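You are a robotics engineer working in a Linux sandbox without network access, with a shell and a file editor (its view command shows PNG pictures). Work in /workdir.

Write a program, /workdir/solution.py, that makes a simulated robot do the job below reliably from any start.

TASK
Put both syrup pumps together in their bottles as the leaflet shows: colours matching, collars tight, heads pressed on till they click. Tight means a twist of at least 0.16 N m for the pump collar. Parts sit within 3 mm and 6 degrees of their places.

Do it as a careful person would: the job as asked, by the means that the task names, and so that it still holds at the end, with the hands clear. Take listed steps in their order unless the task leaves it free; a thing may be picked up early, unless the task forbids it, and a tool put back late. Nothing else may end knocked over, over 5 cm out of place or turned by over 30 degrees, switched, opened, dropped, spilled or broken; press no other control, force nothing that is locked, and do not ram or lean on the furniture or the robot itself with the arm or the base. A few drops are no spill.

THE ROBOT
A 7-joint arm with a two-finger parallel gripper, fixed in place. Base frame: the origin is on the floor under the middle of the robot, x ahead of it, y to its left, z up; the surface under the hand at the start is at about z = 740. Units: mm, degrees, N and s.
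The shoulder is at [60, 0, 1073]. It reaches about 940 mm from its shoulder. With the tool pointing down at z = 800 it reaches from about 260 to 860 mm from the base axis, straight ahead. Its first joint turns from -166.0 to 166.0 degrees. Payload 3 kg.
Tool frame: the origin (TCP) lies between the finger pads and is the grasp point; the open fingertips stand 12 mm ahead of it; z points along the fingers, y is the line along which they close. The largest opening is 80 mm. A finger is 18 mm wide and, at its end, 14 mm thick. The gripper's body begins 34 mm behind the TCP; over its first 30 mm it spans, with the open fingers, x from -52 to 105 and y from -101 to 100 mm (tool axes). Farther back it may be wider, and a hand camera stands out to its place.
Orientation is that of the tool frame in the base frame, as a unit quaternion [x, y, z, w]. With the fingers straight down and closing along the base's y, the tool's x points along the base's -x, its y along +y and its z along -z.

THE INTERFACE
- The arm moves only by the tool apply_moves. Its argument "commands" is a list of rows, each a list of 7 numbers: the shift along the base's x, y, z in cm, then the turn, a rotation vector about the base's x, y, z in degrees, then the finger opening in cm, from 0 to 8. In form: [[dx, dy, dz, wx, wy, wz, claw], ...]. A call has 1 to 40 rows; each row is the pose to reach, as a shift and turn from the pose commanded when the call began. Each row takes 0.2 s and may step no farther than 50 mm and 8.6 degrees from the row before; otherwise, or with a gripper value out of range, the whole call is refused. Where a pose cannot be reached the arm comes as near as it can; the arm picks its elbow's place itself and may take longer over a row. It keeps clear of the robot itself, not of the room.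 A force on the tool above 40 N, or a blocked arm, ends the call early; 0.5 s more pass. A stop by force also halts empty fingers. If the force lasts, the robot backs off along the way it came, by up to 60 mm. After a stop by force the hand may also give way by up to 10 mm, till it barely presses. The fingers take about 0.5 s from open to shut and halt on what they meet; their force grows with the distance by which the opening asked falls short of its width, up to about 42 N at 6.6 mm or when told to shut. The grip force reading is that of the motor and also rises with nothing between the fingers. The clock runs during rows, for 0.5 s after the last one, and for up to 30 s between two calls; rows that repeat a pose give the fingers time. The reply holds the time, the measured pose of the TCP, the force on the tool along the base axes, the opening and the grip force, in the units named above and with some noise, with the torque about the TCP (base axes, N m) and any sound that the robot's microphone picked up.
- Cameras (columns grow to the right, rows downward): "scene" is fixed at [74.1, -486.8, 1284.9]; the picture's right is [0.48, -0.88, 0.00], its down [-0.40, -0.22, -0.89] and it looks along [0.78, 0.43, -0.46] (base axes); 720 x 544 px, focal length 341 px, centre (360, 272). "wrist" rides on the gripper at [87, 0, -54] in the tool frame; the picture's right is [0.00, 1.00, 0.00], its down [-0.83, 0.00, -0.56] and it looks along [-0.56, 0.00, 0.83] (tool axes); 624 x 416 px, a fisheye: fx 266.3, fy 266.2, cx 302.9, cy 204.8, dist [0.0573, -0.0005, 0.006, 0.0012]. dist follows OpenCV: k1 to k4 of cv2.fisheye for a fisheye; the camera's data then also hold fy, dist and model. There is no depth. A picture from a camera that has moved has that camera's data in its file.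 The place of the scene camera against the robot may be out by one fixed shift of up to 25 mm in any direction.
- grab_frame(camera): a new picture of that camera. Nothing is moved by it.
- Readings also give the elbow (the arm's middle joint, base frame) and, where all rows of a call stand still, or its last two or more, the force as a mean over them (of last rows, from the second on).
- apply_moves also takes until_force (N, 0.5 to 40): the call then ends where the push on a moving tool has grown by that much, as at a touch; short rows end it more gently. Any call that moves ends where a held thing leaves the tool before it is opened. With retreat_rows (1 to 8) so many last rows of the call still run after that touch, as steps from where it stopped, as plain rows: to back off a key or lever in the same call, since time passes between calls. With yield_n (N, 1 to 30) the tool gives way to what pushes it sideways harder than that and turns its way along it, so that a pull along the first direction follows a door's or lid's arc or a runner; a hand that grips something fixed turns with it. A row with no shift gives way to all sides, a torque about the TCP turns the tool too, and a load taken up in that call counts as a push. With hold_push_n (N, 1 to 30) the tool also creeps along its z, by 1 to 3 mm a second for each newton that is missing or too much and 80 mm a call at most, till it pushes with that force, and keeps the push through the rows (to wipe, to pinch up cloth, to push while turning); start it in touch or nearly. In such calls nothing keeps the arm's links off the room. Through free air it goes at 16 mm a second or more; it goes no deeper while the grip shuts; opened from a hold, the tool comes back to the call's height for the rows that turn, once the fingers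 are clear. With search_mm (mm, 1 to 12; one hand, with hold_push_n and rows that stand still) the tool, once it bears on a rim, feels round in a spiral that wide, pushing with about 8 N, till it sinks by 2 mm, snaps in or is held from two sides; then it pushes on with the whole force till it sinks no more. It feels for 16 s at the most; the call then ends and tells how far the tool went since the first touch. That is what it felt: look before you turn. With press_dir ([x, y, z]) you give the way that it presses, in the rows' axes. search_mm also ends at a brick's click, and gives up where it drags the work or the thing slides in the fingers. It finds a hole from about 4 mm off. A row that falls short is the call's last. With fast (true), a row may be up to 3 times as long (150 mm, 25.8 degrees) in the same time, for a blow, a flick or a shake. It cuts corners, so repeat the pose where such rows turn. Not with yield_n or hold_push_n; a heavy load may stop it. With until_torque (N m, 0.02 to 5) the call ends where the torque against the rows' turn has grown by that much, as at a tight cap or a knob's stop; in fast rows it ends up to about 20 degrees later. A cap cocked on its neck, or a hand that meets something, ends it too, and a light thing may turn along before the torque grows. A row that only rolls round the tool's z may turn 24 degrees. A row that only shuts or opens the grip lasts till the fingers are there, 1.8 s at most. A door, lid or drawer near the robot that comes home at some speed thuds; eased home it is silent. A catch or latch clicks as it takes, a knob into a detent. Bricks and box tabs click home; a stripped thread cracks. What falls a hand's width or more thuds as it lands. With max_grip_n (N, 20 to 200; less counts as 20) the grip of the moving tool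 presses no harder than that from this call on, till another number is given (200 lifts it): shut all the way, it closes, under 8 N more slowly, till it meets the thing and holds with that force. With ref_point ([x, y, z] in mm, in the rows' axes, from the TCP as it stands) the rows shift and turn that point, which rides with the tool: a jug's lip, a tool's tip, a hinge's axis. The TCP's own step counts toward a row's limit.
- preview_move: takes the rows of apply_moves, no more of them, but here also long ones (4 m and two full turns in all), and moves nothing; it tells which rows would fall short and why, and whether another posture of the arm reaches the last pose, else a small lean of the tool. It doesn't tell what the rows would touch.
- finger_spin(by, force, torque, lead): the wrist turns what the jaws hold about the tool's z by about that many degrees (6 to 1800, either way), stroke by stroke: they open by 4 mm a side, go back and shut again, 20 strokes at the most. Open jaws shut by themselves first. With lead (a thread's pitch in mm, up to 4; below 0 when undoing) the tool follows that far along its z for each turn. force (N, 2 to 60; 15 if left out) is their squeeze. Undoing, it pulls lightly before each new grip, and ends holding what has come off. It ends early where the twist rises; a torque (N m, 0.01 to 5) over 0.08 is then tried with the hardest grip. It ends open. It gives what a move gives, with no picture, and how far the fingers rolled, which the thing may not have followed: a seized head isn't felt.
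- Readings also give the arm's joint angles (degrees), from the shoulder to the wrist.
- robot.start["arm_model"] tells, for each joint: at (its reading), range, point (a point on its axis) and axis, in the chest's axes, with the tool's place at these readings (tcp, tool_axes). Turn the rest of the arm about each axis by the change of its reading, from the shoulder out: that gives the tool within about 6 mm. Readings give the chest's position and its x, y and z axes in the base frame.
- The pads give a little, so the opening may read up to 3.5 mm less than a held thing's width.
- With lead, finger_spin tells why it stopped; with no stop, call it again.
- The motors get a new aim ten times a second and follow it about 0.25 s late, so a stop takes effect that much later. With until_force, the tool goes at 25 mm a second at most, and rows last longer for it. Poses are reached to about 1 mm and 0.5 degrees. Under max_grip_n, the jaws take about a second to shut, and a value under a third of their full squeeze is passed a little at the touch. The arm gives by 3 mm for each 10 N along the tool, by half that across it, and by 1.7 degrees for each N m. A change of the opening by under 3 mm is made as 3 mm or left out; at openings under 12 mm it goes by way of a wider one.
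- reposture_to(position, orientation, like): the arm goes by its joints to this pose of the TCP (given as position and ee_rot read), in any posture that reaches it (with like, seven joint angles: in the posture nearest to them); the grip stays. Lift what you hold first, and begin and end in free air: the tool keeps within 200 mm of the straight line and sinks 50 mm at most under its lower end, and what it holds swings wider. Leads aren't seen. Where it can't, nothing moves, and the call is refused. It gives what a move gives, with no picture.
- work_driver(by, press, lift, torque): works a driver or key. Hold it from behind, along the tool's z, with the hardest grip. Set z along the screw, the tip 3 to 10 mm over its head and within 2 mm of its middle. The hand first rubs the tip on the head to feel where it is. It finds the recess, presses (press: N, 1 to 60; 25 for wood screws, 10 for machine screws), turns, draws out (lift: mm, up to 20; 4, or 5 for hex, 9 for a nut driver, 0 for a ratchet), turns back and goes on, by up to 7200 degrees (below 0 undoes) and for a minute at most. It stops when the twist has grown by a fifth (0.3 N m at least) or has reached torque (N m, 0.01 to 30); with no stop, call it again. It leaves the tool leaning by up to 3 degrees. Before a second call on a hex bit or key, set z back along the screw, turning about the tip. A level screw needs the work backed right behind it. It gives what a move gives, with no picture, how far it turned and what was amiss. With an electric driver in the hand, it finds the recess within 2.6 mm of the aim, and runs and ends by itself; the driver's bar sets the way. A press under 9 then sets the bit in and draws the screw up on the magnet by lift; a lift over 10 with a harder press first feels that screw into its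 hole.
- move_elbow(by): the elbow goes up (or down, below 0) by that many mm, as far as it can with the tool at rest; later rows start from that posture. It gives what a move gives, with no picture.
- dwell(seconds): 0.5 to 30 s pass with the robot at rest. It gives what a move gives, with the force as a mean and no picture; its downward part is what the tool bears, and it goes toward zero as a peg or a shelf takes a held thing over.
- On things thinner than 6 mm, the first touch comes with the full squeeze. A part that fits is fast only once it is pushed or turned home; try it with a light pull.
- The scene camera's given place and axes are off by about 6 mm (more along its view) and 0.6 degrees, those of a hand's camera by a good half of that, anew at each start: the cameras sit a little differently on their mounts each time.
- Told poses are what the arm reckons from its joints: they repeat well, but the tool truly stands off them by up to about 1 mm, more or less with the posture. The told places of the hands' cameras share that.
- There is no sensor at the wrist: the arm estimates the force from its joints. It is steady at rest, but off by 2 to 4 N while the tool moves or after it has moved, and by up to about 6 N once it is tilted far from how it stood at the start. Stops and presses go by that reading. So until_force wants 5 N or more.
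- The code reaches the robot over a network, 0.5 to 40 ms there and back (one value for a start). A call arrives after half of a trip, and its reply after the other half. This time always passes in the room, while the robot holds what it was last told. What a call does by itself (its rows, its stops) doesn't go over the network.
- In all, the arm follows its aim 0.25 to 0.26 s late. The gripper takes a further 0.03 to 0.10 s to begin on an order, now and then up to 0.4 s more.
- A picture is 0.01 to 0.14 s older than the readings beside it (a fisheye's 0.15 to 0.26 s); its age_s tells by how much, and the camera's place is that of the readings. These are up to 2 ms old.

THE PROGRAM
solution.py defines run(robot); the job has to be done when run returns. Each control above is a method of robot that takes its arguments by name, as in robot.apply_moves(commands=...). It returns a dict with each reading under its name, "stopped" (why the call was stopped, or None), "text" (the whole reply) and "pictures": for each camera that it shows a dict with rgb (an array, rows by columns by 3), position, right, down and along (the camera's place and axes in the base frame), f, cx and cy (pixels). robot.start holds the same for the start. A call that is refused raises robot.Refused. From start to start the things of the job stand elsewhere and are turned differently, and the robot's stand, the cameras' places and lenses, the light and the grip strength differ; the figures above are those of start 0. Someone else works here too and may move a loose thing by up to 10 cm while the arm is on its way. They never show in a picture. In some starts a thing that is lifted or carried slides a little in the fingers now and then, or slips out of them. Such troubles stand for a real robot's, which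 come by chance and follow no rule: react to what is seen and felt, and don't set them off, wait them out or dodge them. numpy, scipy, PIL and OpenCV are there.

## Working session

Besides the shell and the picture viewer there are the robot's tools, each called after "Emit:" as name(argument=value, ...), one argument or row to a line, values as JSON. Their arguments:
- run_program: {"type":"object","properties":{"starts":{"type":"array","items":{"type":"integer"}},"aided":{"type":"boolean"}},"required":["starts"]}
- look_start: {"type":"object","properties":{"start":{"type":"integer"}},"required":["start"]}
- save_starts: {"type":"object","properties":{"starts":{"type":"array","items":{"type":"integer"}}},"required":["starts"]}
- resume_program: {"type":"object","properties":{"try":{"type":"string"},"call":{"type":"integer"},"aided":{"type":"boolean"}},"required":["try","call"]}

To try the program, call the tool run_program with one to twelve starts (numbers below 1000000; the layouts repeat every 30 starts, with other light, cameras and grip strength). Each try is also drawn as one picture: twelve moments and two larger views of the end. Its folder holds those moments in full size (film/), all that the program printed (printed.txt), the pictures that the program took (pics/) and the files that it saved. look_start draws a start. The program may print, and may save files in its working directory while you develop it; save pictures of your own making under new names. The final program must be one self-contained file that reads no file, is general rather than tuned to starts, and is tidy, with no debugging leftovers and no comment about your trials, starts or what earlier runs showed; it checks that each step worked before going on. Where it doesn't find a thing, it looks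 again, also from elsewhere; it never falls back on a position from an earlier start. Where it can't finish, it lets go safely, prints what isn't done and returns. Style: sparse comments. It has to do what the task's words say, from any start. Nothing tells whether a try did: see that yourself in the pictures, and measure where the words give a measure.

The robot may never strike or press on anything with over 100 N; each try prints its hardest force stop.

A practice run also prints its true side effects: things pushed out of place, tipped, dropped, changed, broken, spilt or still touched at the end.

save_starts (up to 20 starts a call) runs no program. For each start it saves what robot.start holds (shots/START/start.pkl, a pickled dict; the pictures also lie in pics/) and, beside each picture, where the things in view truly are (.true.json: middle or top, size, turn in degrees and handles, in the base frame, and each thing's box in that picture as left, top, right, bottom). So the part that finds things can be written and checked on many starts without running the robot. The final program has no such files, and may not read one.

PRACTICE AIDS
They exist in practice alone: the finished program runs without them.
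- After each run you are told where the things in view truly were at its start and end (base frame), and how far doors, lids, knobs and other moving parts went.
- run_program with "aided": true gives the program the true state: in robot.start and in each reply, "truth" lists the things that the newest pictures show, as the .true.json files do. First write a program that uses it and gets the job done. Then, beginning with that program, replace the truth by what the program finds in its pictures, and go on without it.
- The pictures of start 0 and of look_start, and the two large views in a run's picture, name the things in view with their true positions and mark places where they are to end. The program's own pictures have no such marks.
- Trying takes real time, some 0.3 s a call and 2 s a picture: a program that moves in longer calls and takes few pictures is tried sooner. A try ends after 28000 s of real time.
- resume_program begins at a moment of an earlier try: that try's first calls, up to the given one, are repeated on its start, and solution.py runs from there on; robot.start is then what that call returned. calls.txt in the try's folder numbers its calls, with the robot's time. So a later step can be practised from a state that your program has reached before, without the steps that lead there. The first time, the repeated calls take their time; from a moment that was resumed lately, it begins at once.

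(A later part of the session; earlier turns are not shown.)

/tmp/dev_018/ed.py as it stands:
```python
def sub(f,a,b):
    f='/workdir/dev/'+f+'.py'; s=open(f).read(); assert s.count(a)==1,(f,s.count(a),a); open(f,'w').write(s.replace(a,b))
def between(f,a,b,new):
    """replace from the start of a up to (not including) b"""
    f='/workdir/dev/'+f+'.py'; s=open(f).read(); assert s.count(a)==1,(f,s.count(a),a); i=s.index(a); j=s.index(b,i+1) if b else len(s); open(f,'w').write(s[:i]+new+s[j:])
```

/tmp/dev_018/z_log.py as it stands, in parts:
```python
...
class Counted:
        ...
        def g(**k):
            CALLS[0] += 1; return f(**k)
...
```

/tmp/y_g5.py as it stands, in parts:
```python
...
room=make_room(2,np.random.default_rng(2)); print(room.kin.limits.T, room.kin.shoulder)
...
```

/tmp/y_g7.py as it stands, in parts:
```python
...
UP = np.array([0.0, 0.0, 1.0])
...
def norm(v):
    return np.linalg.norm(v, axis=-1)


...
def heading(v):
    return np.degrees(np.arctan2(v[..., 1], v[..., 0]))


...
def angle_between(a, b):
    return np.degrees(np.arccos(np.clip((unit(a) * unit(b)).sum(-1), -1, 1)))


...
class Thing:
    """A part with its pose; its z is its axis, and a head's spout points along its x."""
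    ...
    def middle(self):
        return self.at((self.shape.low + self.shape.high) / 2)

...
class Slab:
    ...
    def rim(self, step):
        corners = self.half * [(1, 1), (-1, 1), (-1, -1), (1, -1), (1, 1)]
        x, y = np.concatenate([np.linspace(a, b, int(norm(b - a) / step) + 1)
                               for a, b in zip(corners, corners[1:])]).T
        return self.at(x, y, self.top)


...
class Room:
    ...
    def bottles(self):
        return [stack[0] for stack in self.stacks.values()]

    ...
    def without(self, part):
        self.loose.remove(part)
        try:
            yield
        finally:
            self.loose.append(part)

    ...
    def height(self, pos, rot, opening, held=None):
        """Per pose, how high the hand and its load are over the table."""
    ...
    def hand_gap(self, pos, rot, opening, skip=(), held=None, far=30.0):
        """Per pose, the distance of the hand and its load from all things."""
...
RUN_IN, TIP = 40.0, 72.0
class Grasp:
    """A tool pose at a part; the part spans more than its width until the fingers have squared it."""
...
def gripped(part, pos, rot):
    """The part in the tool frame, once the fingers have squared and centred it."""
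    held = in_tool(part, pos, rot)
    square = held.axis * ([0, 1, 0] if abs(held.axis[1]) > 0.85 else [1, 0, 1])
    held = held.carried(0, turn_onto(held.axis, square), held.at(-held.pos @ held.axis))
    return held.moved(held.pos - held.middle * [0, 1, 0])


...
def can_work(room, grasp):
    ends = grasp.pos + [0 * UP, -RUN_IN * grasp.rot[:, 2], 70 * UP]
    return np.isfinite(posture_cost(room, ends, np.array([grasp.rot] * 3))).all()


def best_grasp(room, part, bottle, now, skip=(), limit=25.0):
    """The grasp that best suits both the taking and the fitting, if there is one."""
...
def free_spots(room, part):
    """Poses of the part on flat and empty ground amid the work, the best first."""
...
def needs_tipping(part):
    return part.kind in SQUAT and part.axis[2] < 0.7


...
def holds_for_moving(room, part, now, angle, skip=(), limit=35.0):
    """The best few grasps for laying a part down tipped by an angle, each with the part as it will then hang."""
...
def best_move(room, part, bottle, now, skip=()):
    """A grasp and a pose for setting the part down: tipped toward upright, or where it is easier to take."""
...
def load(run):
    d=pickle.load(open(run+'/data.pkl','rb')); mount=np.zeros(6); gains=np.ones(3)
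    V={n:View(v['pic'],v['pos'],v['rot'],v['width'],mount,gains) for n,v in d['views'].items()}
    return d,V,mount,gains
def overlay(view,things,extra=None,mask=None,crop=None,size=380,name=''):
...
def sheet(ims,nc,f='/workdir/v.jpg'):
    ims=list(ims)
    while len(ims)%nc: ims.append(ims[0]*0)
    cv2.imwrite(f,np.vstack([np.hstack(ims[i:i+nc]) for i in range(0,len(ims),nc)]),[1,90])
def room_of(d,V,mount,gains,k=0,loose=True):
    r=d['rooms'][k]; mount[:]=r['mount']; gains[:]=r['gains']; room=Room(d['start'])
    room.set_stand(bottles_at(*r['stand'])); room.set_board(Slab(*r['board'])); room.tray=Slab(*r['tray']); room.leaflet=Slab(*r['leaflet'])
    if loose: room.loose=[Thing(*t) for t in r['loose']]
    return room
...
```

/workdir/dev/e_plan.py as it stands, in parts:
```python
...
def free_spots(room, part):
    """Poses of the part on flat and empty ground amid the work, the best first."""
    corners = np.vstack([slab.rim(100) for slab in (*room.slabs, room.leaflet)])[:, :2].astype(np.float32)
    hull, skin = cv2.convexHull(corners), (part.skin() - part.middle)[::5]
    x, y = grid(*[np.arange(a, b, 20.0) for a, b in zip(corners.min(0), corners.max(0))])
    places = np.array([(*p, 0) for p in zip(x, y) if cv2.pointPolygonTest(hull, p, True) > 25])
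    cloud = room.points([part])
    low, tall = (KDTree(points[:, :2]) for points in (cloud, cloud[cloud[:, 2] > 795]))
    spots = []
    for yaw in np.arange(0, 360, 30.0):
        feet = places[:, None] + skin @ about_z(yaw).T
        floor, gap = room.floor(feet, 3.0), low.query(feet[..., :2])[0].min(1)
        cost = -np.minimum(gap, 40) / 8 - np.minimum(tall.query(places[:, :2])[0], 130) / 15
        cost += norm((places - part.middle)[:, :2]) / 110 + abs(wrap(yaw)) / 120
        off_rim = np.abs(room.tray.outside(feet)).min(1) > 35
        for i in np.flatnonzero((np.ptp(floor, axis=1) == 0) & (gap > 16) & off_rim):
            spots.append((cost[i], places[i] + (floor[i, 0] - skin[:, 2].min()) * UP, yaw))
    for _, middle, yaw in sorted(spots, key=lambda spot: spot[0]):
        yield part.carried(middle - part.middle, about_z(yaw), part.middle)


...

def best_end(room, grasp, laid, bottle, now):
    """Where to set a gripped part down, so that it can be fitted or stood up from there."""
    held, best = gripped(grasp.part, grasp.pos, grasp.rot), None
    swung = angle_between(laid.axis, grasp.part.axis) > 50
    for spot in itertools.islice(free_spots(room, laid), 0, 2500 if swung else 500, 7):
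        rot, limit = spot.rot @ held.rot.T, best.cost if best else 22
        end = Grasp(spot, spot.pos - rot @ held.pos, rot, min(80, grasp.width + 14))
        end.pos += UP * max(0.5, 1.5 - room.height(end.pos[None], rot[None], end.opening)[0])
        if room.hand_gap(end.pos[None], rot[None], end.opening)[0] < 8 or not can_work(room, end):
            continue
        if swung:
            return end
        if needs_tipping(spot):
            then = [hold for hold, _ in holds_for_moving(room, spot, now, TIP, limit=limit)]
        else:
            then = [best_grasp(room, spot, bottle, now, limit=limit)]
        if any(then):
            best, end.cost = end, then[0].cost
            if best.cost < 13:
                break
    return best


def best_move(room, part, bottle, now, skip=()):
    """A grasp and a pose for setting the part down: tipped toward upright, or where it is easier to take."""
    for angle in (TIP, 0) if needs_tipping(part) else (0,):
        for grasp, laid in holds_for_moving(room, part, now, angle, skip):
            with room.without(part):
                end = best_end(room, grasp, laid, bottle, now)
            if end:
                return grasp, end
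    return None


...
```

View /workdir/runs/019_start24/film.png

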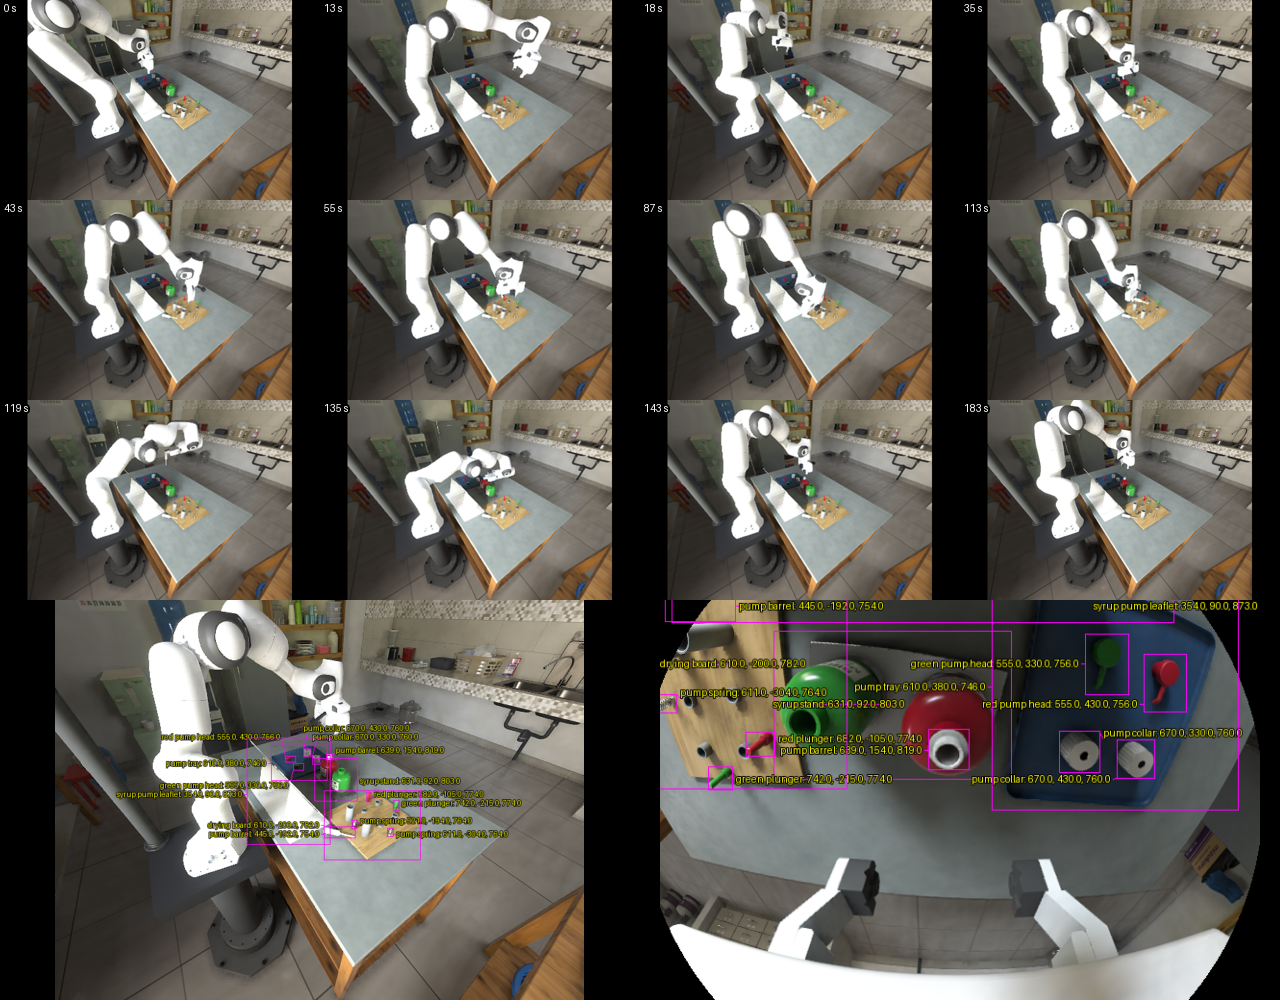

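```bash
cd /workdir; cat dev/off.py; cat dev/z_log.py; cat dev/x.sh dev/y.sh; grep -n "view" runs/019_start24/log.txt | tail -12
```

```text
# offline helpers
import pickle,time,sys,json
np.set_printoptions(precision=1, suppress=True, linewidth=200)
def log(*a): print(*a)
def load(run):
    d=pickle.load(open(run+'/data.pkl','rb')); mount=np.zeros(6); gains=np.ones(3)
    V={n:View(v['pic'],v['pos'],v['rot'],v['width'],mount,gains) for n,v in d['views'].items()}
    return d,V,mount,gains
def overlay(view,things,extra=None,mask=None,crop=None,size=380,name=''):
    im=view.rgb[:,:,::-1].copy()
    if mask is not None: im[~mask]=im[~mask]*0.5+np.array([100,0,60])
    U=[]
    for t in things:
        l,n,sh,ou=(a[0] for a in t.shape.contour(((view.eye-t.pos)@t.rot)[None],2.5))
        U.append(view.project(l[sh]@t.rot.T+t.pos))
    if extra is not None: U.append(view.project(extra))
    M=np.array([[-1.,0,623],[0,-1,415]]); wh=(624,416)
    if crop is not None:
        c=view.project(crop[0]); h=crop[1]*266/norm(crop[0]-view.eye); sc=size/2/h
        M=np.array([[-sc,0,size/2+sc*c[0]],[0,-sc,size/2+sc*c[1]]]); wh=(size,size)
    im=cv2.warpAffine(im,M,wh,flags=cv2.INTER_CUBIC)
    for q in (np.vstack(U)@M[:,:2].T+M[:,2] if U else []):
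        if abs(q).max()<2000: cv2.circle(im,(int(q[0]*16),int(q[1]*16)),12,(255,0,255),-1,cv2.LINE_AA,4)
    cv2.putText(im,name,(3,15),0,.5,(0,255,255)); return im
def sheet(ims,nc,f='/workdir/v.jpg'):
    ims=list(ims)
    while len(ims)%nc: ims.append(ims[0]*0)
    cv2.imwrite(f,np.vstack([np.hstack(ims[i:i+nc]) for i in range(0,len(ims),nc)]),[1,90])
def room_of(d,V,mount,gains,k=0,loose=True):
    r=d['rooms'][k]; mount[:]=r['mount']; gains[:]=r['gains']; room=Room(d['start'])
    room.set_stand(bottles_at(*r['stand'])); room.set_board(Slab(*r['board'])); room.tray=Slab(*r['tray']); room.leaflet=Slab(*r['leaflet'])
    if loose: room.loose=[Thing(*t) for t in r['loose']]
    return room
def truths(d,i,kind): return [t for t in d['views'][i]['truth'] if kind in t['name']]


import pickle, traceback, sys
np.set_printoptions(precision=1, suppress=True, linewidth=220)
LOG, VIEWS, TRUTH, CALLS, T0 = [], [], [], [0], time.time()
def log(*a): LOG.append(' '.join('%.1f' % x if isinstance(x, (float, np.floating)) else str(x) for x in a))
def log_view(view, reply):
    if reply.get('truth') is not None: TRUTH[:] = reply['truth']
    VIEWS.append(dict(pic=view.lens, pos=view.pos, rot=view.rot, width=view.width, truth=list(TRUTH))); log('  view', len(VIEWS) - 1, 'real %.0f' % (time.time() - T0))
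def truth_of(p):
    c = p.middle + (15 * p.rot[:, 0] if p.kind == 'head' else 0)
    T = [t for t in TRUTH if p.kind in t['name'] and (p.colour or '') in t['name']]
    if not T: return ''
    t = min(T, key=lambda t: norm(c - t['centre'])); return 'err %s tilt %s yaw %s' % (c - t['centre'], t['tilt'], t['yaw'])
def log_held(p): VIEWS[-1]['held'] = (p.kind, p.pos, p.rot, p.colour)
ROOMS = []
def log_room(scout):
    r = scout.room; sl = lambda s: (s.centre, s.yaw, s.half * 2, s.top)
    ROOMS.append(dict(mount=scout.mount.copy(), gains=scout.gains.copy(), stand=stand_pose(r.bottles), board=sl(r.board), tray=sl(r.tray), leaflet=sl(r.leaflet), loose=[(t.kind, t.pos, t.rot, t.colour) for t in r.loose]))
class Counted:
    def __init__(s, r): s.r = r
    def __getattr__(s, n):
        f = getattr(s.r, n)
        if n in ('start', 'Refused'): return f
        def g(**k):
            CALLS[0] += 1; return f(**k)
        return g
_run = run
def run(robot):
    try: _run(Counted(robot))
    except BaseException:
        log(traceback.format_exc()); print(traceback.format_exc()[-900:])
    open('log.txt', 'w').write('\n'.join(LOG)); pickle.dump(dict(views=dict(enumerate(VIEWS)), start=robot.start, rooms=ROOMS), open('data.pkl', 'wb'))
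    print('\n'.join(l[:110] for l in LOG if any(k in l[:12] for k in ('TROUBLE', 'DROP', 'MEND', 'MOVE', 'SEARCH', 'INJECT'))), 'real %.0f' % (time.time() - T0))
#!/bin/bash
cd /workdir; cat dev/a_base.py dev/b_things.py dev/c_arm.py dev/d_view.py $(ls dev/d_wfind.py 2>/dev/null) dev/e_plan.py dev/off.py dev/$1.py > /tmp/x_$1.py; n=$1; shift; OMP_NUM_THREADS=1 python /tmp/x_$n.py "$@"
#!/bin/bash
cd /workdir; (cat dev/a_base.py dev/b_things.py dev/c_arm.py dev/d_view.py dev/d_wfind.py dev/e_plan.py dev/off.py; sed '/^if sys.argv\[1:\]:/,$d' dev/g3.py; cat dev/$1.py) > /tmp/y_$1.py; n=$1; shift; OMP_NUM_THREADS=1 python /tmp/y_$n.py "$@"
38:  view 9 real 77
42:  view 10 real 92
45:  view 11 real 97
51:  view 12 real 103
54:  view 13 real 108
85:  view 14 real 373
88:  view 15 real 380
102:  view 16 real 409
114:  view 17 real 432
129:  view 18 real 458
132:  view 19 real 463
135:  view 20 real 468
```

```bash
cd /workdir; cat dev/c_arm.py; cat dev/b_things.py
```

```text
# ---------------------------------------------------------------- arm

class Kinematics:
    def __init__(self, start):
        model, axes = start["arm_model"], np.array(start["chest axes"])
        self.at, self.limits = np.array(model["at"]), np.array(model["range"])
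        self.points = start["chest position"] + np.array(model["point"]) @ axes
        self.axes = unit(np.array(model["axis"]) @ axes)
        self.tcp = start["chest position"] + np.array(model["tcp"]) @ axes
        self.rot = Rotation.from_matrix((np.array(model["tool_axes"]) @ axes).T).as_matrix()
        self.shoulder = self.points[0]

    def forward(self, q):
        """Tool positions and rotations, joint points and joint axes for rows of joint angles."""
        rot, shift = np.tile(np.eye(3), (len(q), 1, 1)), np.zeros((len(q), 3))
        points, axes = [], []
        for point, axis, angle in zip(self.points, self.axes, (q - self.at).T):
            points.append(rot @ point + shift)
            axes.append(rot @ axis)
            rot = rot @ turn(angle[:, None] * axis)
            shift = points[-1] - rot @ point
        return rot @ self.tcp + shift, rot @ self.rot, np.stack(points, 1), np.stack(axes, 1)

    def toward(self, q, pos, rot):
        """How far the tool misses some poses, the Jacobians and their inverses."""
        p, r, points, axes = self.forward(q)
        miss = np.hstack([(pos - p) / 300, np.radians(turn_of(rot @ r.transpose(0, 2, 1)))])
        jac = np.concatenate([np.cross(axes, p[:, None] - points) / 300, axes], 2)
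        return miss, jac, jac @ np.linalg.inv(jac.transpose(0, 2, 1) @ jac + 2e-4 * np.eye(6))

    def spare(self, q):
        return np.minimum(q - self.limits[:, 0], self.limits[:, 1] - q).min(1)

    def solve(self, pos, rot, roll=None):
        """Elbow-up joint angles, and the degrees that they have to spare (below 0: out of reach)."""
        q = np.tile([0.0, 20, 0, 100, 0, 60, 0], (len(pos), 1))
        q[:, 0] = heading(pos - 150 * rot[:, :, 2] - self.shoulder)
        low, high = self.limits.T.copy()
        low[3], low[6], high[6] = 30, -1e3, 1e3
        q[:, 6] = turn_of(self.forward(q)[1].transpose(0, 2, 1) @ rot)[:, 2]
        for step in range(28):
            miss, jac, inverse = self.toward(q, pos, rot)
            wish = np.zeros_like(q)
            if step < 20:
                wish[:, 2] = -0.5 * q[:, 2]
                wish = np.radians(wish + np.maximum(low + 15 - q, 0) - np.maximum(q - high + 15, 0))
            miss_left = miss - (wish[:, None] @ jac)[:, 0]
            change = np.degrees((inverse @ miss_left[..., None])[..., 0] + wish)
            q = np.clip(q + change / np.maximum(1, np.abs(change).max(1, keepdims=True) / 20), low, high)
        roll = self.limits[6].mean() if roll is None else roll
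        q[:, 6] = roll + wrap(q[:, 6] - roll)
        return q, np.where(norm(miss) < 0.002, np.minimum(self.spare(q), q[:, 3] - 30), -1.0)

    def drift(self, q, pos, rot):
        """The postures that the arm takes by itself along a row of poses."""
        postures = [q]
        for p, r in zip(pos, rot):
            miss, _, inverse = self.toward(postures[-1][None], p, r)
            postures.append(postures[-1] + np.degrees(inverse[0] @ miss[0]))
        return np.array(postures[1:])


def hand_boxes(opening, camera=True, fingers=True):
    """Centres and half sizes of boxes round the hand in the tool frame, with room to spare."""
    w = opening / 2
    boxes = [(-20.5, 20.5, -104, 104, -80, -32), (-33, 33, -106, 106, -130, -72)]
    if camera:
        boxes += [(-55, -20, -22, 22, -95, -42), (72, 116, -19, 19, -90, -43), (25, 90, -12, 12, -104, -62)]
    if fingers:
        for a, b, z0, z1, x in ((w, w + 15, -9, 12.5, 10), (w + 8, w + 22, -17, -7, 11), (w + 3, w + 29, -34, -16, 12)):
            boxes += [(-x, x, a, b, z0, z1), (-x, x, -b, -a, z0, z1)]
    boxes = np.array(boxes, float).reshape(-1, 3, 2)
    return boxes.mean(2), (boxes[..., 1] - boxes[..., 0]) / 2


def box_gap(cloud, pos, rot, centres, halves, far):
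    """Per tool pose, the distance of boxes that ride on the tool from a cloud of points."""
    low, high = (centres - halves).min(0) - far, (centres + halves).max(0) + far
    reach = norm(np.maximum(-low, high))
    cloud = cloud[((cloud > pos.min(0) - reach) & (cloud < pos.max(0) + reach)).all(1)]
    cloud = np.vstack([cloud, [0, 0, 0]]).astype(np.float32)[None]
    centres, halves = (v.T[..., None].astype(np.float32) for v in (centres, halves))
    gap = np.full(len(pos), far)
    for i, (p, r) in enumerate(zip(pos, rot)):
        near = cv2.transform(cloud, np.column_stack([r.T, -p @ r]))
        x, y, z = np.abs(near[cv2.inRange(near, low, high) > 0].T.copy()[:, None] - centres) - halves
        gap[i] = np.maximum(np.maximum(x, y), z).min(initial=far)
    return gap


class Room:
    """What stands on the table, for keeping clear of it."""

    def __init__(self, start):
        self.kin, self.lens = Kinematics(start), np.array(start["pictures"]["scene"]["position"])
        self.board = self.tray = self.plate = self.leaflet = None
        self.stacks, self.holders, self.loose, self.last_seen, self.failed = {}, [], [], {}, []

    @property
    def slabs(self):
        return [slab for slab in (self.plate, self.tray, self.board) if slab is not None]

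    @property
    def things(self):
        return [t for stack in self.stacks.values() for t in stack] + self.holders + self.loose

    @property
    def bottles(self):
        return [stack[0] for stack in self.stacks.values()]

    @property
    def stand(self):
        """The bottles, followed by what shows on them."""
        return self.bottles + [t for stack in self.stacks.values() for t in stack[1:] if t.kind != "spring"]

    def set_stand(self, things):
        """Puts the bottles in new places; what is fitted in them goes along."""
        for new in things[:2]:
            old, *fitted = self.stacks.get(new.colour, [new])
            fitted = [t.carried(new.pos - old.pos, new.rot @ old.rot.T, old.pos) for t in fitted]
            self.stacks[new.colour] = [new, *fitted]
        self.plate = Slab(*stand_pose(things), (240, 120), TRAY)

    def set_board(self, board):
        self.board, self.holders = board, holders(board)

    def forget(self, part):
        self.loose = [t for t in self.loose if t is not part]
        self.last_seen[part.kind, part.colour] = part.middle

    @contextlib.contextmanager
    def without(self, part):
        self.loose.remove(part)
        try:
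            yield
        finally:
            self.loose.append(part)

    def besides(self, *things):
        return [t for t in self.things if t not in things]

    def floor(self, points, margin=0.0):
        z = np.full(points.shape[:-1], TABLE)
        for slab in self.slabs:
            z = np.where(slab.outside(points) < margin, slab.top, z)
        return z

    def points(self, skip=()):
        parts = [t.skin() for t in self.besides(*skip)] + [self.lens + 25 * np.vstack([np.eye(3), -np.eye(3)])]
        if self.leaflet is not None:
            parts += [leaflet_skin(self.leaflet), self.tray.rim(4) + 9 * UP, self.board.rim(4)]
        return np.concatenate(parts)

    def height(self, pos, rot, opening, held=None):
        """Per pose, how high the hand and its load are over the table."""
        centres, halves = hand_boxes(opening)
        corners = (centres[:, None] + halves[:, None] * list(itertools.product((-1, 1), repeat=3))).reshape(-1, 3)
        if held is not None:
            corners = np.vstack([corners, held.skin()[::7]])
        corners = corners @ rot.transpose(0, 2, 1) + pos[:, None]
        return (corners[..., 2] - self.floor(corners, 1.0)).min(1)

    def hand_gap(self, pos, rot, opening, skip=(), held=None, far=30.0):
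        """Per pose, the distance of the hand and its load from all things."""
        centres, halves = hand_boxes(opening)
        if held is not None:
            radius, height = np.array([(r, h) for r, a, b in held.shape.solid
                                       for h in np.linspace(a, b, int((b - a) / 12) + 2)]).T
            centres = np.vstack([centres, held.at(height)])
            halves = np.vstack([halves, np.outer(radius + 28 * (held.kind == "head"), np.ones(3))])
        return box_gap(self.points(skip), pos, rot, centres, halves, far)

    def arm_gap(self, q):
        """Per posture, the distance of wrist and forearm from all things and the table."""
        pos, rot, joints, axes = self.kin.forward(q)
        wrist, elbow, z = joints[:, 5], joints[:, 3], rot[:, :, 2]
        back = axes[:, 4] * np.sign(((elbow - wrist) * axes[:, 4]).sum(1, keepdims=True))
        balls = [(pos - 140 * z, 56), (pos - 200 * z, 56), (pos - 245 * z, 52), (pos + rot @ [-45, -45, -140], 40)]
        balls += [(wrist + t * back, 60) for t in (0, 190, 250, 310)]
        for side in (-1, 1):
            balls += [(wrist + 75 * side * axes[:, 5] + t * back, r) for t, r in ((0, 58), (70, 50), (130, 50))]
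            balls += [(elbow + 52 * side * axes[:, 3], 62), ((elbow + wrist + 310 * back) / 2 + 30 * side * axes[:, 3], 60)]
        cloud = self.points()
        cloud = np.vstack([cloud[cloud[:, 2] > 790][::2], cloud[np.abs(cloud[:, 2] - 778) < 12][::7]])
        gaps = []
        for centre, radius in balls:
            squares = (centre ** 2).sum(1)[:, None] + (cloud ** 2).sum(1) - 2 * centre @ cloud.T
            gaps.append(np.minimum(np.sqrt(np.abs(squares.min(1))), centre[:, 2] - 764) - radius)
        return np.min(gaps, 0)

    def gap(self, q, opening, held=None):
        pos, rot = self.kin.forward(q)[:2]
        return np.min([self.hand_gap(pos, rot, opening, held=held), self.height(pos, rot, opening, held),
                       self.arm_gap(q)], 0)

    def route(self, start, goal, opening, held=None):
        """Joint angles along a free way between two postures."""
        ends = np.array([start, goal])
        pos, rot = self.kin.forward(ends)[:2]
        end_gap = self.gap(ends, opening, held)
        stops = [[start], [goal]]
        for side in (0, 1):
            inward = unit((self.kin.shoulder - pos[side]) * [1, 1, 0])
            rise, pull = grid([25, 60, 130, 220, 320], [0, 40, 100])
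            q, spare = self.kin.solve(pos[side] + rise[:, None] * UP + pull[:, None] * inward,
                                      np.tile(rot[side], (len(rise), 1, 1)), ends[side, 6])
            for h in np.unique(rise):
                stops[side] += list(q[(rise == h) & (spare > 2)][:1])
        best = (-np.inf, None)
        for i, j in sorted(itertools.product(range(len(stops[0])), range(len(stops[1]))), key=sum):
            knots = stops[0][:i + 1] + stops[1][j::-1]
            path = np.vstack([np.linspace(a, b, int((np.abs(b - a) / [2, 2, 3, 2, 5, 4, 6]).max()) + 2)[1:]
                              for a, b in zip(knots, knots[1:])])
            away = norm(self.kin.forward(path)[0][:, None] - pos)
            gap = self.gap(path, opening, held)
            slack = (gap - np.minimum(24, (end_gap + 0.15 * away).min(1))).min()
            if slack > -3:
                return path
            if (gap > np.minimum(8, (end_gap + 0.05 * away).min(1)) - 3).all() and slack > best[0] + 1:
                best = (slack, path)
        if best[1] is None:
            raise Unreachable("no free way for the arm")
        return best[1]


class Arm:
    def __init__(self, robot, room):
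        self.robot, self.room, self.kin = robot, room, room.kin
        self.held = self.grip = None
        self.read(robot.start)
        self.opening = min(80.0, self.width)

    def read(self, reply):
        self.reply = reply
        self.pos = np.array(reply["position"], float)
        self.rot = Rotation.from_quat(reply["ee_rot"]).as_matrix()
        self.aim = self.pos, self.rot
        self.q = np.array(reply["joint angles"], float)
        self.force = np.array(reply.get("mean force", reply["contact_force"]), float)
        self.width = reply["width"]
        if self.held is not None and self.width < min(self.grip - 3, 5):
            part, self.held = self.held.carried(self.pos, self.rot), None
            log("DROP", reply["stopped"], self.pos, self.width)
            self.room.last_seen[part.kind, part.colour] = part.middle
            raise Dropped(f"the {part} slipped out")
        return reply["stopped"]

    def rows(self, poses, pressing=False, **options):
        """Runs one row for each pose; tells why they were stopped, if they were."""
        p0, r0 = self.aim
        commands = [[*map(float, (p - p0) / 10), *map(float, turn_of(r @ r0.T)), self.opening / 10] for p, r in poses]
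        stopped = self.read(self.robot.apply_moves(commands=commands, **options))
        p, r = poses[-1]
        if not stopped and (pressing or norm(self.pos - p) < 2):
            # the commanded pose is not told, so its estimate is drawn toward the measured one
            trust = 0 if pressing else 0.25
            self.aim = p + trust * (self.pos - p), turn(trust * turn_of(self.rot @ r.T)) @ r
        log("  rows", len(poses), options or "", self.pos, "off", self.pos - p, "F", self.force, "w", self.width, "t", self.reply["clock"], (stopped or "")[:90], self.reply.get("heard", ""))
        return stopped

    def follow(self, poses, step=45.0, **options):
        """Moves through the poses and rests at the last."""
        fine, (p0, r0) = [], self.aim
        for p1, r1 in poses:
            swing = turn_of(r1 @ r0.T)
            n = int(max(norm(p1 - p0) / step, norm(swing) / 8) * 4) + 1
            fine += [(p0 + (p1 - p0) * k / n, turn(swing * k / n) @ r0) for k in range(1, n + 1)]
            p0, r0 = p1, r1
        batch = []
        for pose, after in zip(fine, fine[1:] + [None]):
            p0, r0 = batch[-1] if batch else self.aim
            if after and norm(after[0] - p0) < step and norm(turn_of(after[1] @ r0.T)) < 8:
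                continue
            batch.append(pose)
            if after is None or len(batch) >= 38 or norm(turn_of(pose[1] @ self.aim[1].T)) > 165:
                stopped = self.rows(batch if after else batch + [pose], **options)
                if stopped or norm(self.pos - pose[0]) > 12:
                    return stopped or "fell short"
                batch = []
        return None

    def line(self, pos, rot=None, **options):
        return self.follow([(np.array(pos, float), self.aim[1] if rot is None else rot)], **options)

    def shift(self, by, **options):
        return self.line(self.aim[0] + by, **options)

    def travel(self, pos, rot):
        """Goes to a pose by a free way; where the elbow would stray, it is set right in free air."""
        room, kin = self.room, self.kin
        goal, spare = kin.solve(pos[None], rot[None])
        if spare[0] < 0:
            raise Unreachable("a place is out of reach")
        here, spare = kin.solve(self.pos[None], self.rot[None], self.q[6])
        width = self.opening if self.held is None else self.width
        path = room.route(here[0] if spare[0] > 0 else self.q, goal[0], width, self.held)
        while len(path):
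            ps, rs = kin.forward(path)[:2]
            ps[-1], rs[-1] = pos, rot
            real, cut = kin.drift(self.q, ps, rs), len(path)
            astray = (room.arm_gap(real) < np.minimum(room.arm_gap(path), 45) - 7) | (kin.spare(real) < 2)
            astray |= np.abs(real - path)[:, 2] > 30
            if astray.any():
                free = np.flatnonzero(room.gap(path, width, self.held) > 20)
                cut = free[free <= astray.argmax()].max(initial=free.min(initial=cut))
            stopped = self.follow(list(zip(ps, rs))[:cut + 1], step=45 if self.held is None else 24)
            if stopped:
                self.rows([self.aim] * 2)
                raise Moved(f"the arm was held up ({stopped})")
            log("  travel planned", path[min(cut, len(path) - 1)].round(), "got", self.q.round(), "gap", room.arm_gap(self.q[None]))
            if cut < len(path):
                self.set_posture(path[cut])
            path = path[cut + 1:]
        if norm(self.pos - pos) > 1.5:
            self.line(pos, rot)
        if norm(self.pos - pos) > 5 or norm(turn_of(rot @ self.rot.T)) > 3:
            raise Trouble("the arm fell short")

    def set_posture(self, q):
        pos, rot = self.aim
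        with contextlib.suppress(self.robot.Refused):
            self.read(self.robot.reposture_to(position=pos.tolist(), like=q.tolist(),
                                              orientation=Rotation.from_matrix(rot).as_quat().tolist()))
        log("  posture", self.q.round(), self.pos - pos, self.reply["clock"], self.reply["stopped"])

    def fingers(self, opening, **options):
        self.opening = float(opening)
        return self.rows([self.aim] * 2, **options)


# ---------------------------------------------------------------- things

class Shape:
    """A stack of cylinders (radius, bottom, top); sides and rims (radius, height) show as edges."""

    def __init__(self, sides, rims, fill=(), spout=None):
        self.sides, self.rims, self.spout = sides, rims, spout
        self.solid = np.array([*sides, *fill], float)
        self.radius, self.low, self.high = self.solid[:, 0].max(), self.solid[:, 1].min(), self.solid[:, 2].max()
        step = 4 if self.radius < 25 else 9
        rings = [(r, h) for r, a, b in self.solid for h in np.linspace(a, b, int((b - a) / step) + 2)]
        rings += [(r, self.high) for r in np.arange(1, self.solid[self.solid[:, 2].argmax(), 0], step)]
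        self.skin = np.vstack([r * level(np.linspace(0, 360, int(6.3 * r / step) + 2)[1:]) + h * UP for r, h in rings])
        if spout is not None:
            self.skin = np.vstack([self.skin] + [spout + d for d in SPOUT_RADIUS * np.vstack([np.eye(3), -np.eye(3)])])

    def blocks(self, eye, points, margin, beyond=1.0):
        """Which sight lines meet the shape; they end at the points, or that many times as far."""
        radius, low, high = self.solid.T
        (x, y, z), (dx, dy, dz) = (np.moveaxis(v[..., None], -2, 0) for v in (eye, points - eye + 1e-9))
        a, b = (low - margin - z) / dz, (high + margin - z) / dz
        first, last = np.maximum(np.minimum(a, b), 0), np.minimum(np.maximum(a, b), beyond)
        t = np.clip(-(x * dx + y * dy) / (dx * dx + dy * dy), first, last)
        hit = ((first < last) & (np.hypot(x + t * dx, y + t * dy) < radius + margin)).any(-1)
        if self.spout is not None:
            sight, beads = (points - eye)[..., None, :], self.spout - eye[..., None, :]
            t = np.minimum((sight * beads).sum(-1) / (sight * sight).sum(-1), beyond)
            hit |= (norm(beads - t[..., None] * sight) < SPOUT_RADIUS + margin).any(-1)
        return hit

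    def contour(self, eyes, step):
        """Per eye: edge points, their normals, which of them show, and which lie on the outline."""
        eyes = eyes[:, None]
        r, h, sign = np.array([(r, h, sign) for r, low, high in self.sides for sign in (-1, 1)
                               for h in np.linspace(low + 1, high - 1, int((high - low) / step) + 1)]).T
        cosine = r / np.maximum(norm(eyes[..., :2]), 1e-6)
        normals = [level(heading(eyes) + sign * np.degrees(np.arccos(np.minimum(cosine, 1))))]
        points = [r[:, None] * normals[0] + h[:, None] * UP]
        for r, h in self.rims:
            a = np.linspace(0, 360, int(6.3 * r / step) + 3)[1:]
            points.append(r * level(a) + h * UP + 0 * eyes)
            normals.append(unit(np.cross(level(a + 90), points[-1] - eyes)))
        for sign in (-1, 1) if self.spout is not None else ():
            normals.append(sign * unit(np.cross(np.gradient(self.spout, axis=0), self.spout - eyes)))
            points.append(self.spout + SPOUT_RADIUS * normals[-1])
        points, normals = np.hstack(points), np.hstack(normals)
        ahead, behind = (self.blocks(eyes, points + side * normals, 0, 9) for side in (0.9, -0.9))
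        shown = ~self.blocks(eyes, points, -0.25)
        shown[:, :cosine.shape[1]] &= cosine < 1
        return points, np.where(ahead[..., None], -normals, normals), shown, shown & (ahead != behind)


SPOUT_RADIUS = 3.8
SPOUT = np.array([(x, 0, np.interp(x, (34, 44), (17, 13))) for x in np.arange(19, 44.1, 2.5)])
SHAPES = {
    "barrel": Shape([(3.5, -108, -54), (11.8, -45, 0), (11.8, 3, 14)],
                    [(3.5, -108), (16, 0), (16, 3), (11.8, 14), (9.3, 14)], [(16, 0, 3), (7.5, -51, -45)]),
    "spring": Shape([(7.7, 0, 30)], [(7.7, 0), (7.7, 30)]),
    "plunger": Shape([(8.2, 0, 14), (5.5, 14, 49.5)], [(8.2, 0), (8.2, 14), (5.5, 49.5)]),
    "collar": Shape([(21.5, 0, 33)], [(21.5, 0), (18, 0), (21.5, 33), (6.2, 33)]),
    "head": Shape([(12.6, 0, 15.2), (16.6, 15.2, 24)], [(12.1, 0), (6, 0), (16.6, 15.2), (15.9, 24)], spout=SPOUT),
    "bottle": Shape([(44.3, -112, -48), (17, -21, 0)], [(17, 0), (13, 0)],
                    [(44.3, -122, -112), (40, -48, -36), (30, -36, -27)]),
    "tube": Shape([(15.5, 0, 75)], [(15.5, 0), (15.5, 75), (12, 75)]),
    "cup": Shape([(11.5, 0, 12)], [(11.5, 0), (11.5, 12), (8.3, 12)]),
    "socket": Shape([(11.8, 0, 17)], [(11.8, 0), (11.8, 17), (8.7, 17)]),
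}


class Thing:
    """A part with its pose; its z is its axis, and a head's spout points along its x."""

    def __init__(self, kind, pos, rot=None, colour=None):
        self.kind, self.colour, self.shape = kind, colour, SHAPES[kind]
        self.pos = np.array(pos, float)
        self.rot = np.eye(3) if rot is None else np.array(rot, float)

    def __str__(self):
        return f"{self.colour} {self.kind}" if self.colour else self.kind

    @property
    def axis(self):
        return self.rot[:, 2]

    @property
    def middle(self):
        return self.at((self.shape.low + self.shape.high) / 2)

    def at(self, height):
        return self.pos + np.multiply.outer(height, self.axis)

    def moved(self, pos=None, rot=None):
        return Thing(self.kind, self.pos if pos is None else pos, self.rot if rot is None else rot, self.colour)

    def carried(self, shift, rot, pivot=0.0):
        """The thing turned about a pivot and then shifted."""
        return self.moved(rot @ (self.pos - pivot) + pivot + shift, rot @ self.rot)

    def flipped(self):
        return self.carried(0, turn(180 * self.rot[:, 0]), self.middle)

    def skin(self):
        return self.shape.skin @ self.rot.T + self.pos

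    def blocks(self, eye, points, margin, beyond=1.0):
        return self.shape.blocks((eye - self.pos) @ self.rot, (points - self.pos) @ self.rot, margin, beyond)


class Slab:
    """A flat rectangle on the table."""

    def __init__(self, centre, yaw, size, top):
        self.centre, self.yaw, self.top = np.array([centre[0], centre[1], 0.0]), yaw, top
        self.half = np.array(size) / 2

    def outside(self, points):
        return (np.abs(((points - self.centre) @ about_z(self.yaw))[..., :2]) - self.half).max(-1)

    def at(self, x, y, z):
        return np.stack(np.broadcast_arrays(x, y, z), -1) @ about_z(self.yaw).T + self.centre

    def rim(self, step):
        corners = self.half * [(1, 1), (-1, 1), (-1, -1), (1, -1), (1, 1)]
        x, y = np.concatenate([np.linspace(a, b, int(norm(b - a) / step) + 1)
                               for a, b in zip(corners, corners[1:])]).T
        return self.at(x, y, self.top)


def holders(board):
    """The tubes and sockets that are fixed on the drying board."""
    return [Thing(kind, board.at(x, y, BOARD)) for kind, x in (("tube", 80), ("cup", -5), ("socket", -90))
            for y in (-50, 50)]


def bottles_at(centre, yaw):
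    """The two bottles of the stand; the yaw leads from the red to the green one."""
    return [Thing("bottle", np.array([*centre[:2], NECK]) + side * level(yaw), about_z(yaw - 90), colour)
            for side, colour in ((-62, "red"), (62, "green"))]


def top_of(things):
    return max(thing.at(thing.shape.high)[2] for thing in things)


def stand_pose(bottles):
    return (bottles[0].pos + bottles[1].pos)[:2] / 2, heading(bottles[1].pos - bottles[0].pos)


def leaflet_skin(slab):
    """Points on the easel; the slab's x points the way that the leaflet faces."""
    t, y = grid(np.linspace(0, 1, 28), np.linspace(-214, 214, 36))
    face = slab.at(100 - 158 * t, y, TABLE + 270 * t)
    x, y, z = grid(np.linspace(-100, 100, 12), [-214, -110, 0, 110, 214], np.linspace(0, 270, 16))
    under = z < (100 - x) * 270 / 158
    return np.concatenate([face, slab.at(x[under], y[under], TABLE + z[under])])
```

```bash
cd /workdir; cat > dev/t10.py <<'EOF'
d,V,mount,gains=load('runs/019_start24'); room=room_of(d,V,mount,gains)
bs=[t for t in room.loose if t.kind=='barrel']; print([(b.middle,b.axis) for b in bs])
b=min(bs,key=lambda t:t.middle[0]); room.loose=[t for t in room.loose if t.kind!='barrel' or t is b]
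print(room.leaflet.centre,room.leaflet.yaw, room.board.centre, room.board.yaw)
sheet([overlay(V[i],[b]+room.holders,crop=(b.middle,120),size=500) for i in (9,10,11,12,13)],3)
now=np.array([15.,17,0,115,0,48,10])
t=time.time()
for lim in (35,60):
    f=holds_for_moving(room,b,now,0,limit=lim); print(lim,[(g.cost,g.pos,g.rot[:,2],g.opening) for g,_ in f],time.time()-t)
print(best_grasp(room,b,room.bottles[1],now,limit=50))
EOF
dev/x.sh t10
```

```text
[(array([ 581.5, -161.6,  760.4]), array([-0.5,  0.8,  0.1])), (array([ 444.6, -192.3,  754.1]), array([-0.7,  0.8,  0. ]))]
[360.4  89.8   0. ] 0.5906794157693298 [ 610.  -199.9    0. ] -179.91518298644849
35 [(np.float64(15.84184493555758), array([ 461.2, -214.2,  762.5]), array([ 0.1,  0.3, -0.9]), np.float64(31.858629494325996)), (np.float64(16.027606403206683), array([ 459.9, -212.7,  762.5]), array([ 0.1,  0.3, -0.9]), np.float64(31.858629494325996)), (np.float64(16.48525792402826), array([ 461.2, -214.2,  762.5]), array([ 0.1,  0.3, -0.9]), np.float64(31.858629494325996))] 9.030688762664795
60 [(np.float64(15.84184493555758), array([ 461.2, -214.2,  762.5]), array([ 0.1,  0.3, -0.9]), np.float64(31.858629494325996)), (np.float64(16.027606403206683), array([ 459.9, -212.7,  762.5]), array([ 0.1,  0.3, -0.9]), np.float64(31.858629494325996)), (np.float64(16.48525792402826), array([ 461.2, -214.2,  762.5]), array([ 0.1,  0.3, -0.9]), np.float64(31.858629494325996))] 15.30298137664795
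None
```

View /workdir/v.jpg

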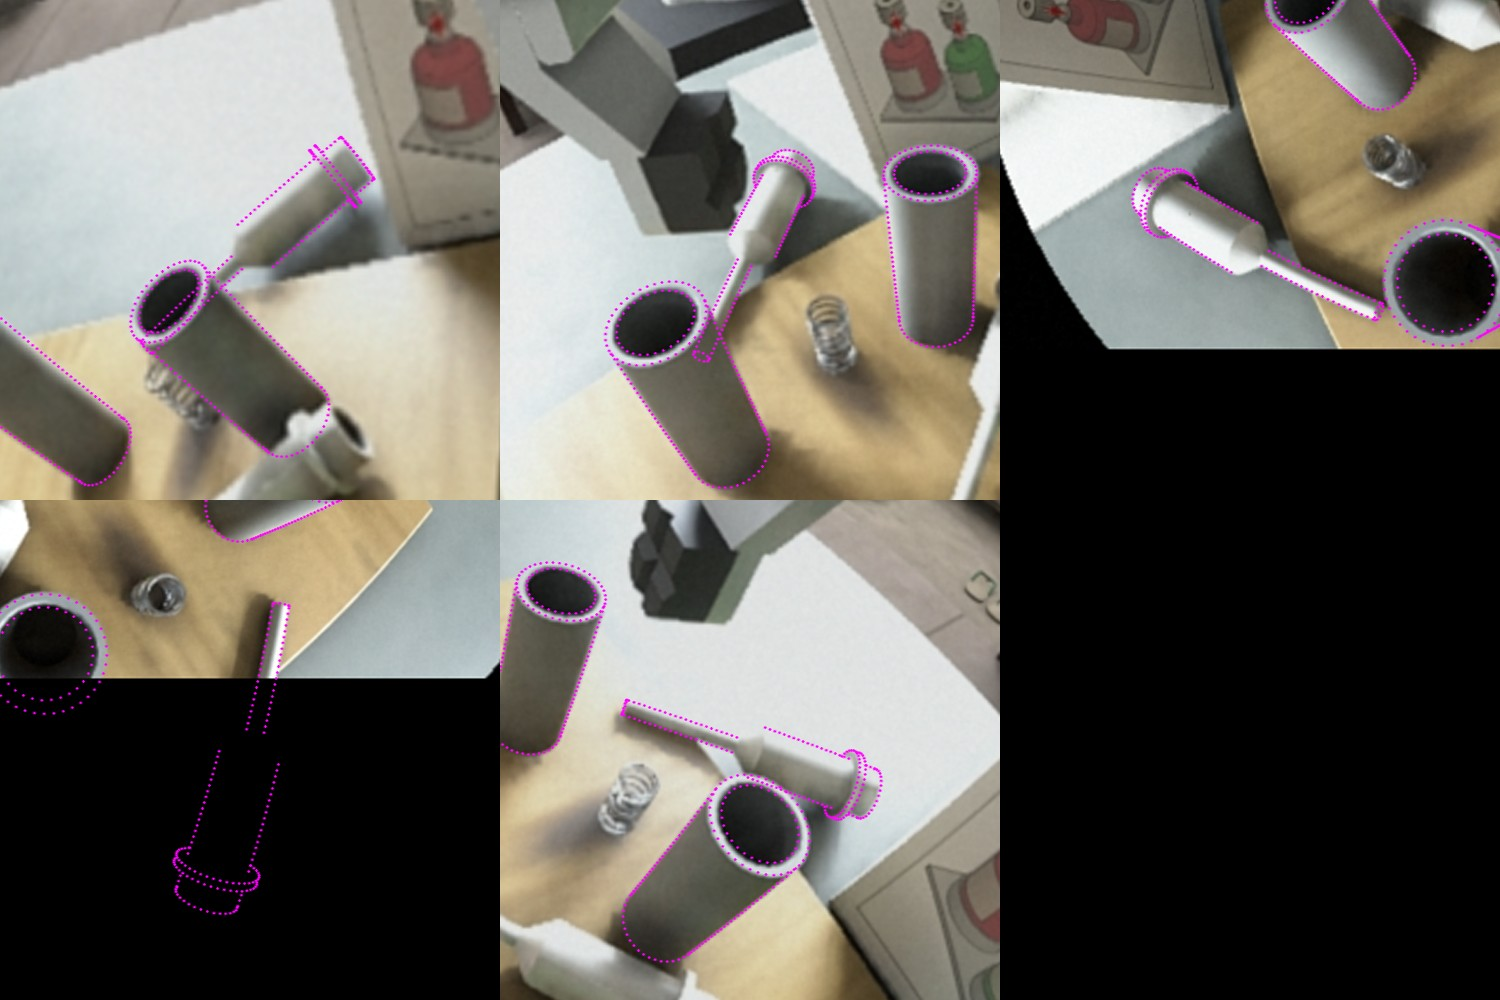

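```bash
cd /workdir; cat > dev/t10.py <<'EOF'
d,V,mount,gains=load('runs/019_start24'); room=room_of(d,V,mount,gains)
bs=[t for t in room.loose if t.kind=='barrel']
b=min(bs,key=lambda t:t.middle[0]); room.loose=[t for t in room.loose if t.kind!='barrel' or t is b]
room.stacks['red'].append(Thing('barrel',room.bottles[0].pos,room.bottles[0].rot))
now=np.array([15.,17,0,115,0,48,10]); bottle=room.bottles[1]
t=time.time()
f=holds_for_moving(room,b,now,0); 
grasp,laid=f[0]; print(grasp.pos,grasp.rot, grasp.width, laid.axis*10, (grasp.pos-b.pos)@b.axis)
held=gripped(b,grasp.pos,grasp.rot)
with room.without(b):
    S=list(free_spots(room,laid)); print(len(S))
    for k,spot in enumerate(S[:1500:7]):
        rot=spot.rot@held.rot.T
        end = Grasp(spot, spot.pos - rot @ held.pos, rot, min(80, grasp.width + 14))
        up=max(0.5, 1.5 - room.height(end.pos[None], rot[None], end.opening)[0]); end.pos+=UP*up
        g=room.hand_gap(end.pos[None], rot[None], end.opening)[0]; cw=can_work(room,end)
        s=''
        if g>=8 and cw:
            then=best_grasp(room,spot,bottle,now,limit=30); s=then and then.cost
        print(k*7,spot.middle,int(heading(spot.axis)),'up %.1f gap %.0f'%(up,g),cw,s, '%.0f'%(time.time()-t))
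        if time.time()-t>120: break
EOF
dev/x.sh t10 | grep -v "^  grasp" | head -120
```

```text
[ 461.2 -214.2  762.5] [[-0.4  0.9  0.1]
 [ 0.9  0.4  0.3]
 [ 0.3  0.2 -0.9]] 7.0 [-3.9  9.1  1. ] -74.0706048824585
185
0 [ 401.7 -220.1  750.9] 113 up 3.2 gap 4 True  11
7 [ 421.7 -240.1  750.9] 83 up 3.2 gap 7 True  11
14 [ 381.7 -200.1  750.9] -126 up 3.2 gap -25 False  11
21 [ 381.7 -200.1  750.9] 113 up 3.2 gap 8 True  11
28 [521.7  99.9 750.9] -96 up 3.2 gap -25 False  11
35 [ 621.7 -200.1  759.9] 23 up 3.2 gap -15 False  11
42 [501.7 139.9 750.9] 83 up 3.2 gap -27 False  11
49 [621.7 339.9 754.9] 113 up 3.2 gap -6 True  11
56 [ 381.7 -200.1  750.9] -6 up 3.2 gap -28 False  11
63 [ 381.7 -200.1  750.9] -66 up 3.2 gap -24 False  11
70 [561.7 379.9 754.9] 173 up 3.2 gap 7 True  11
77 [621.7 419.9 754.9] 113 up 3.2 gap 2 True  11
84 [ 381.7 -180.1  750.9] 173 up 3.2 gap -6 True  11
91 [521.7 119.9 750.9] 53 up 3.2 gap -21 False  11
98 [541.7  59.9 750.9] 83 up 3.2 gap -20 False  11
105 [ 381.7 -180.1  750.9] -6 up 3.2 gap -26 False  11
112 [521.7  39.9 750.9] 53 up 3.2 gap -21 False  11
119 [721.7  39.9 750.9] -96 up 3.2 gap -3 True  11
126 [ 361.7 -180.1  750.9] -36 up 3.2 gap -23 False  11
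133 [501.7  39.9 750.9] -66 up 3.2 gap -13 False  11
140 [501.7  59.9 750.9] -66 up 3.2 gap -15 False  11
147 [361.7 359.9 750.9] 173 up 3.2 gap -25 False  11
154 [501.7 119.9 750.9] -66 up 3.2 gap -15 False  11
161 [ 381.7 -160.1  750.9] -6 up 3.2 gap -22 False  11
168 [721.7 139.9 750.9] 83 up 7.2 gap -20 False  11
175 [721.7  19.9 750.9] -66 up 3.2 gap -18 True  11
182 [701.7  19.9 750.9] -96 up 3.2 gap -18 True  11
```

```bash
cd /workdir/dev; python - <<'EOF'
from ed import *
between('e_plan','def best_end(','def best_move(','''def set_downs(room, grasp, laid):
    """Tool poses that set a gripped part down on free ground, no two of them much alike."""
    held, given = gripped(grasp.part, grasp.pos, grasp.rot), []
    for spot in itertools.islice(free_spots(room, laid), 2500):
        if any(norm(spot.pos - t.pos) < 50 and np.allclose(spot.rot, t.rot) for t in given):
            continue
        rot = spot.rot @ held.rot.T
        end = Grasp(spot, spot.pos - rot @ held.pos, rot, min(80, grasp.width + 14))
        end.pos += UP * max(0.5, 1.5 - room.height(end.pos[None], rot[None], end.opening)[0])
        if room.hand_gap(end.pos[None], rot[None], end.opening)[0] >= 8 and can_work(room, end):
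            given.append(spot)
            yield end


def best_end(room, grasp, laid, bottle, now):
    """Where to set a gripped part down, so that it can be fitted or stood up from there."""
    best = None
    for end in itertools.islice(set_downs(room, grasp, laid), 40):
        limit = best.cost if best else 23
        if angle_between(laid.axis, grasp.part.axis) > 50:
            return end
        if needs_tipping(end.part):
            then = [hold for hold, _ in holds_for_moving(room, end.part, now, TIP, limit=limit)]
        else:
            then = [best_grasp(room, end.part, bottle, now, limit=limit)]
        if any(then):
            best, end.cost = end, then[0].cost
            if best.cost < 13:
                break
    return best


''')
sub('e_plan','''    corners = np.vstack([slab.rim(100) for slab in (*room.slabs, room.leaflet)])[:, :2].astype(np.float32)
''','''    corners = [slab.rim(100) for slab in (*room.slabs, room.leaflet)] + [t.middle for t in (part, *room.loose)]
    corners = np.vstack(corners)[:, :2].astype(np.float32)
''')
EOF
cat ed.py; cd ..; cat > dev/t10.py <<'EOF'
d,V,mount,gains=load('runs/019_start24'); room=room_of(d,V,mount,gains)
bs=[t for t in room.loose if t.kind=='barrel']
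b=min(bs,key=lambda t:t.middle[0]); room.loose=[t for t in room.loose if t.kind!='barrel' or t is b]
room.stacks['red'].append(Thing('barrel',room.bottles[0].pos,room.bottles[0].rot))
now=np.array([15.,17,0,115,0,48,10]); bottle=room.bottles[1]
t=time.time()
f=holds_for_moving(room,b,now,0); 
grasp,laid=f[0]
with room.without(b):
    print(len(list(free_spots(room,laid))))
    for end in set_downs(room,grasp,laid):
        spot=end.part
        then=best_grasp(room,spot,bottle,now,limit=30); s=then and then.cost
        print(spot.middle,int(heading(spot.axis)),s, '%.0f'%(time.time()-t))
        if time.time()-t>120: break
EOF
dev/x.sh t10 | grep -v "^  grasp" | head -120
```

```text
def sub(f,a,b):
    f='/workdir/dev/'+f+'.py'; s=open(f).read(); assert s.count(a)==1,(f,s.count(a),a); open(f,'w').write(s.replace(a,b))
def between(f,a,b,new):
    """replace from the start of a up to (not including) b"""
    f='/workdir/dev/'+f+'.py'; s=open(f).read(); assert s.count(a)==1,(f,s.count(a),a); i=s.index(a); j=s.index(b,i+1) if b else len(s); open(f,'w').write(s[:i]+new+s[j:])
185
[ 401.7 -220.1  750.9] 83 None 16
[ 381.7 -200.1  750.9] 143 None 17
[ 621.7 -200.1  759.9] 173 12.341770993370503 18
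[ 621.7 -200.1  759.9] -156 24.076296087186805 20
[381.7 379.9 750.9] -66 27.048004803880893 22
```

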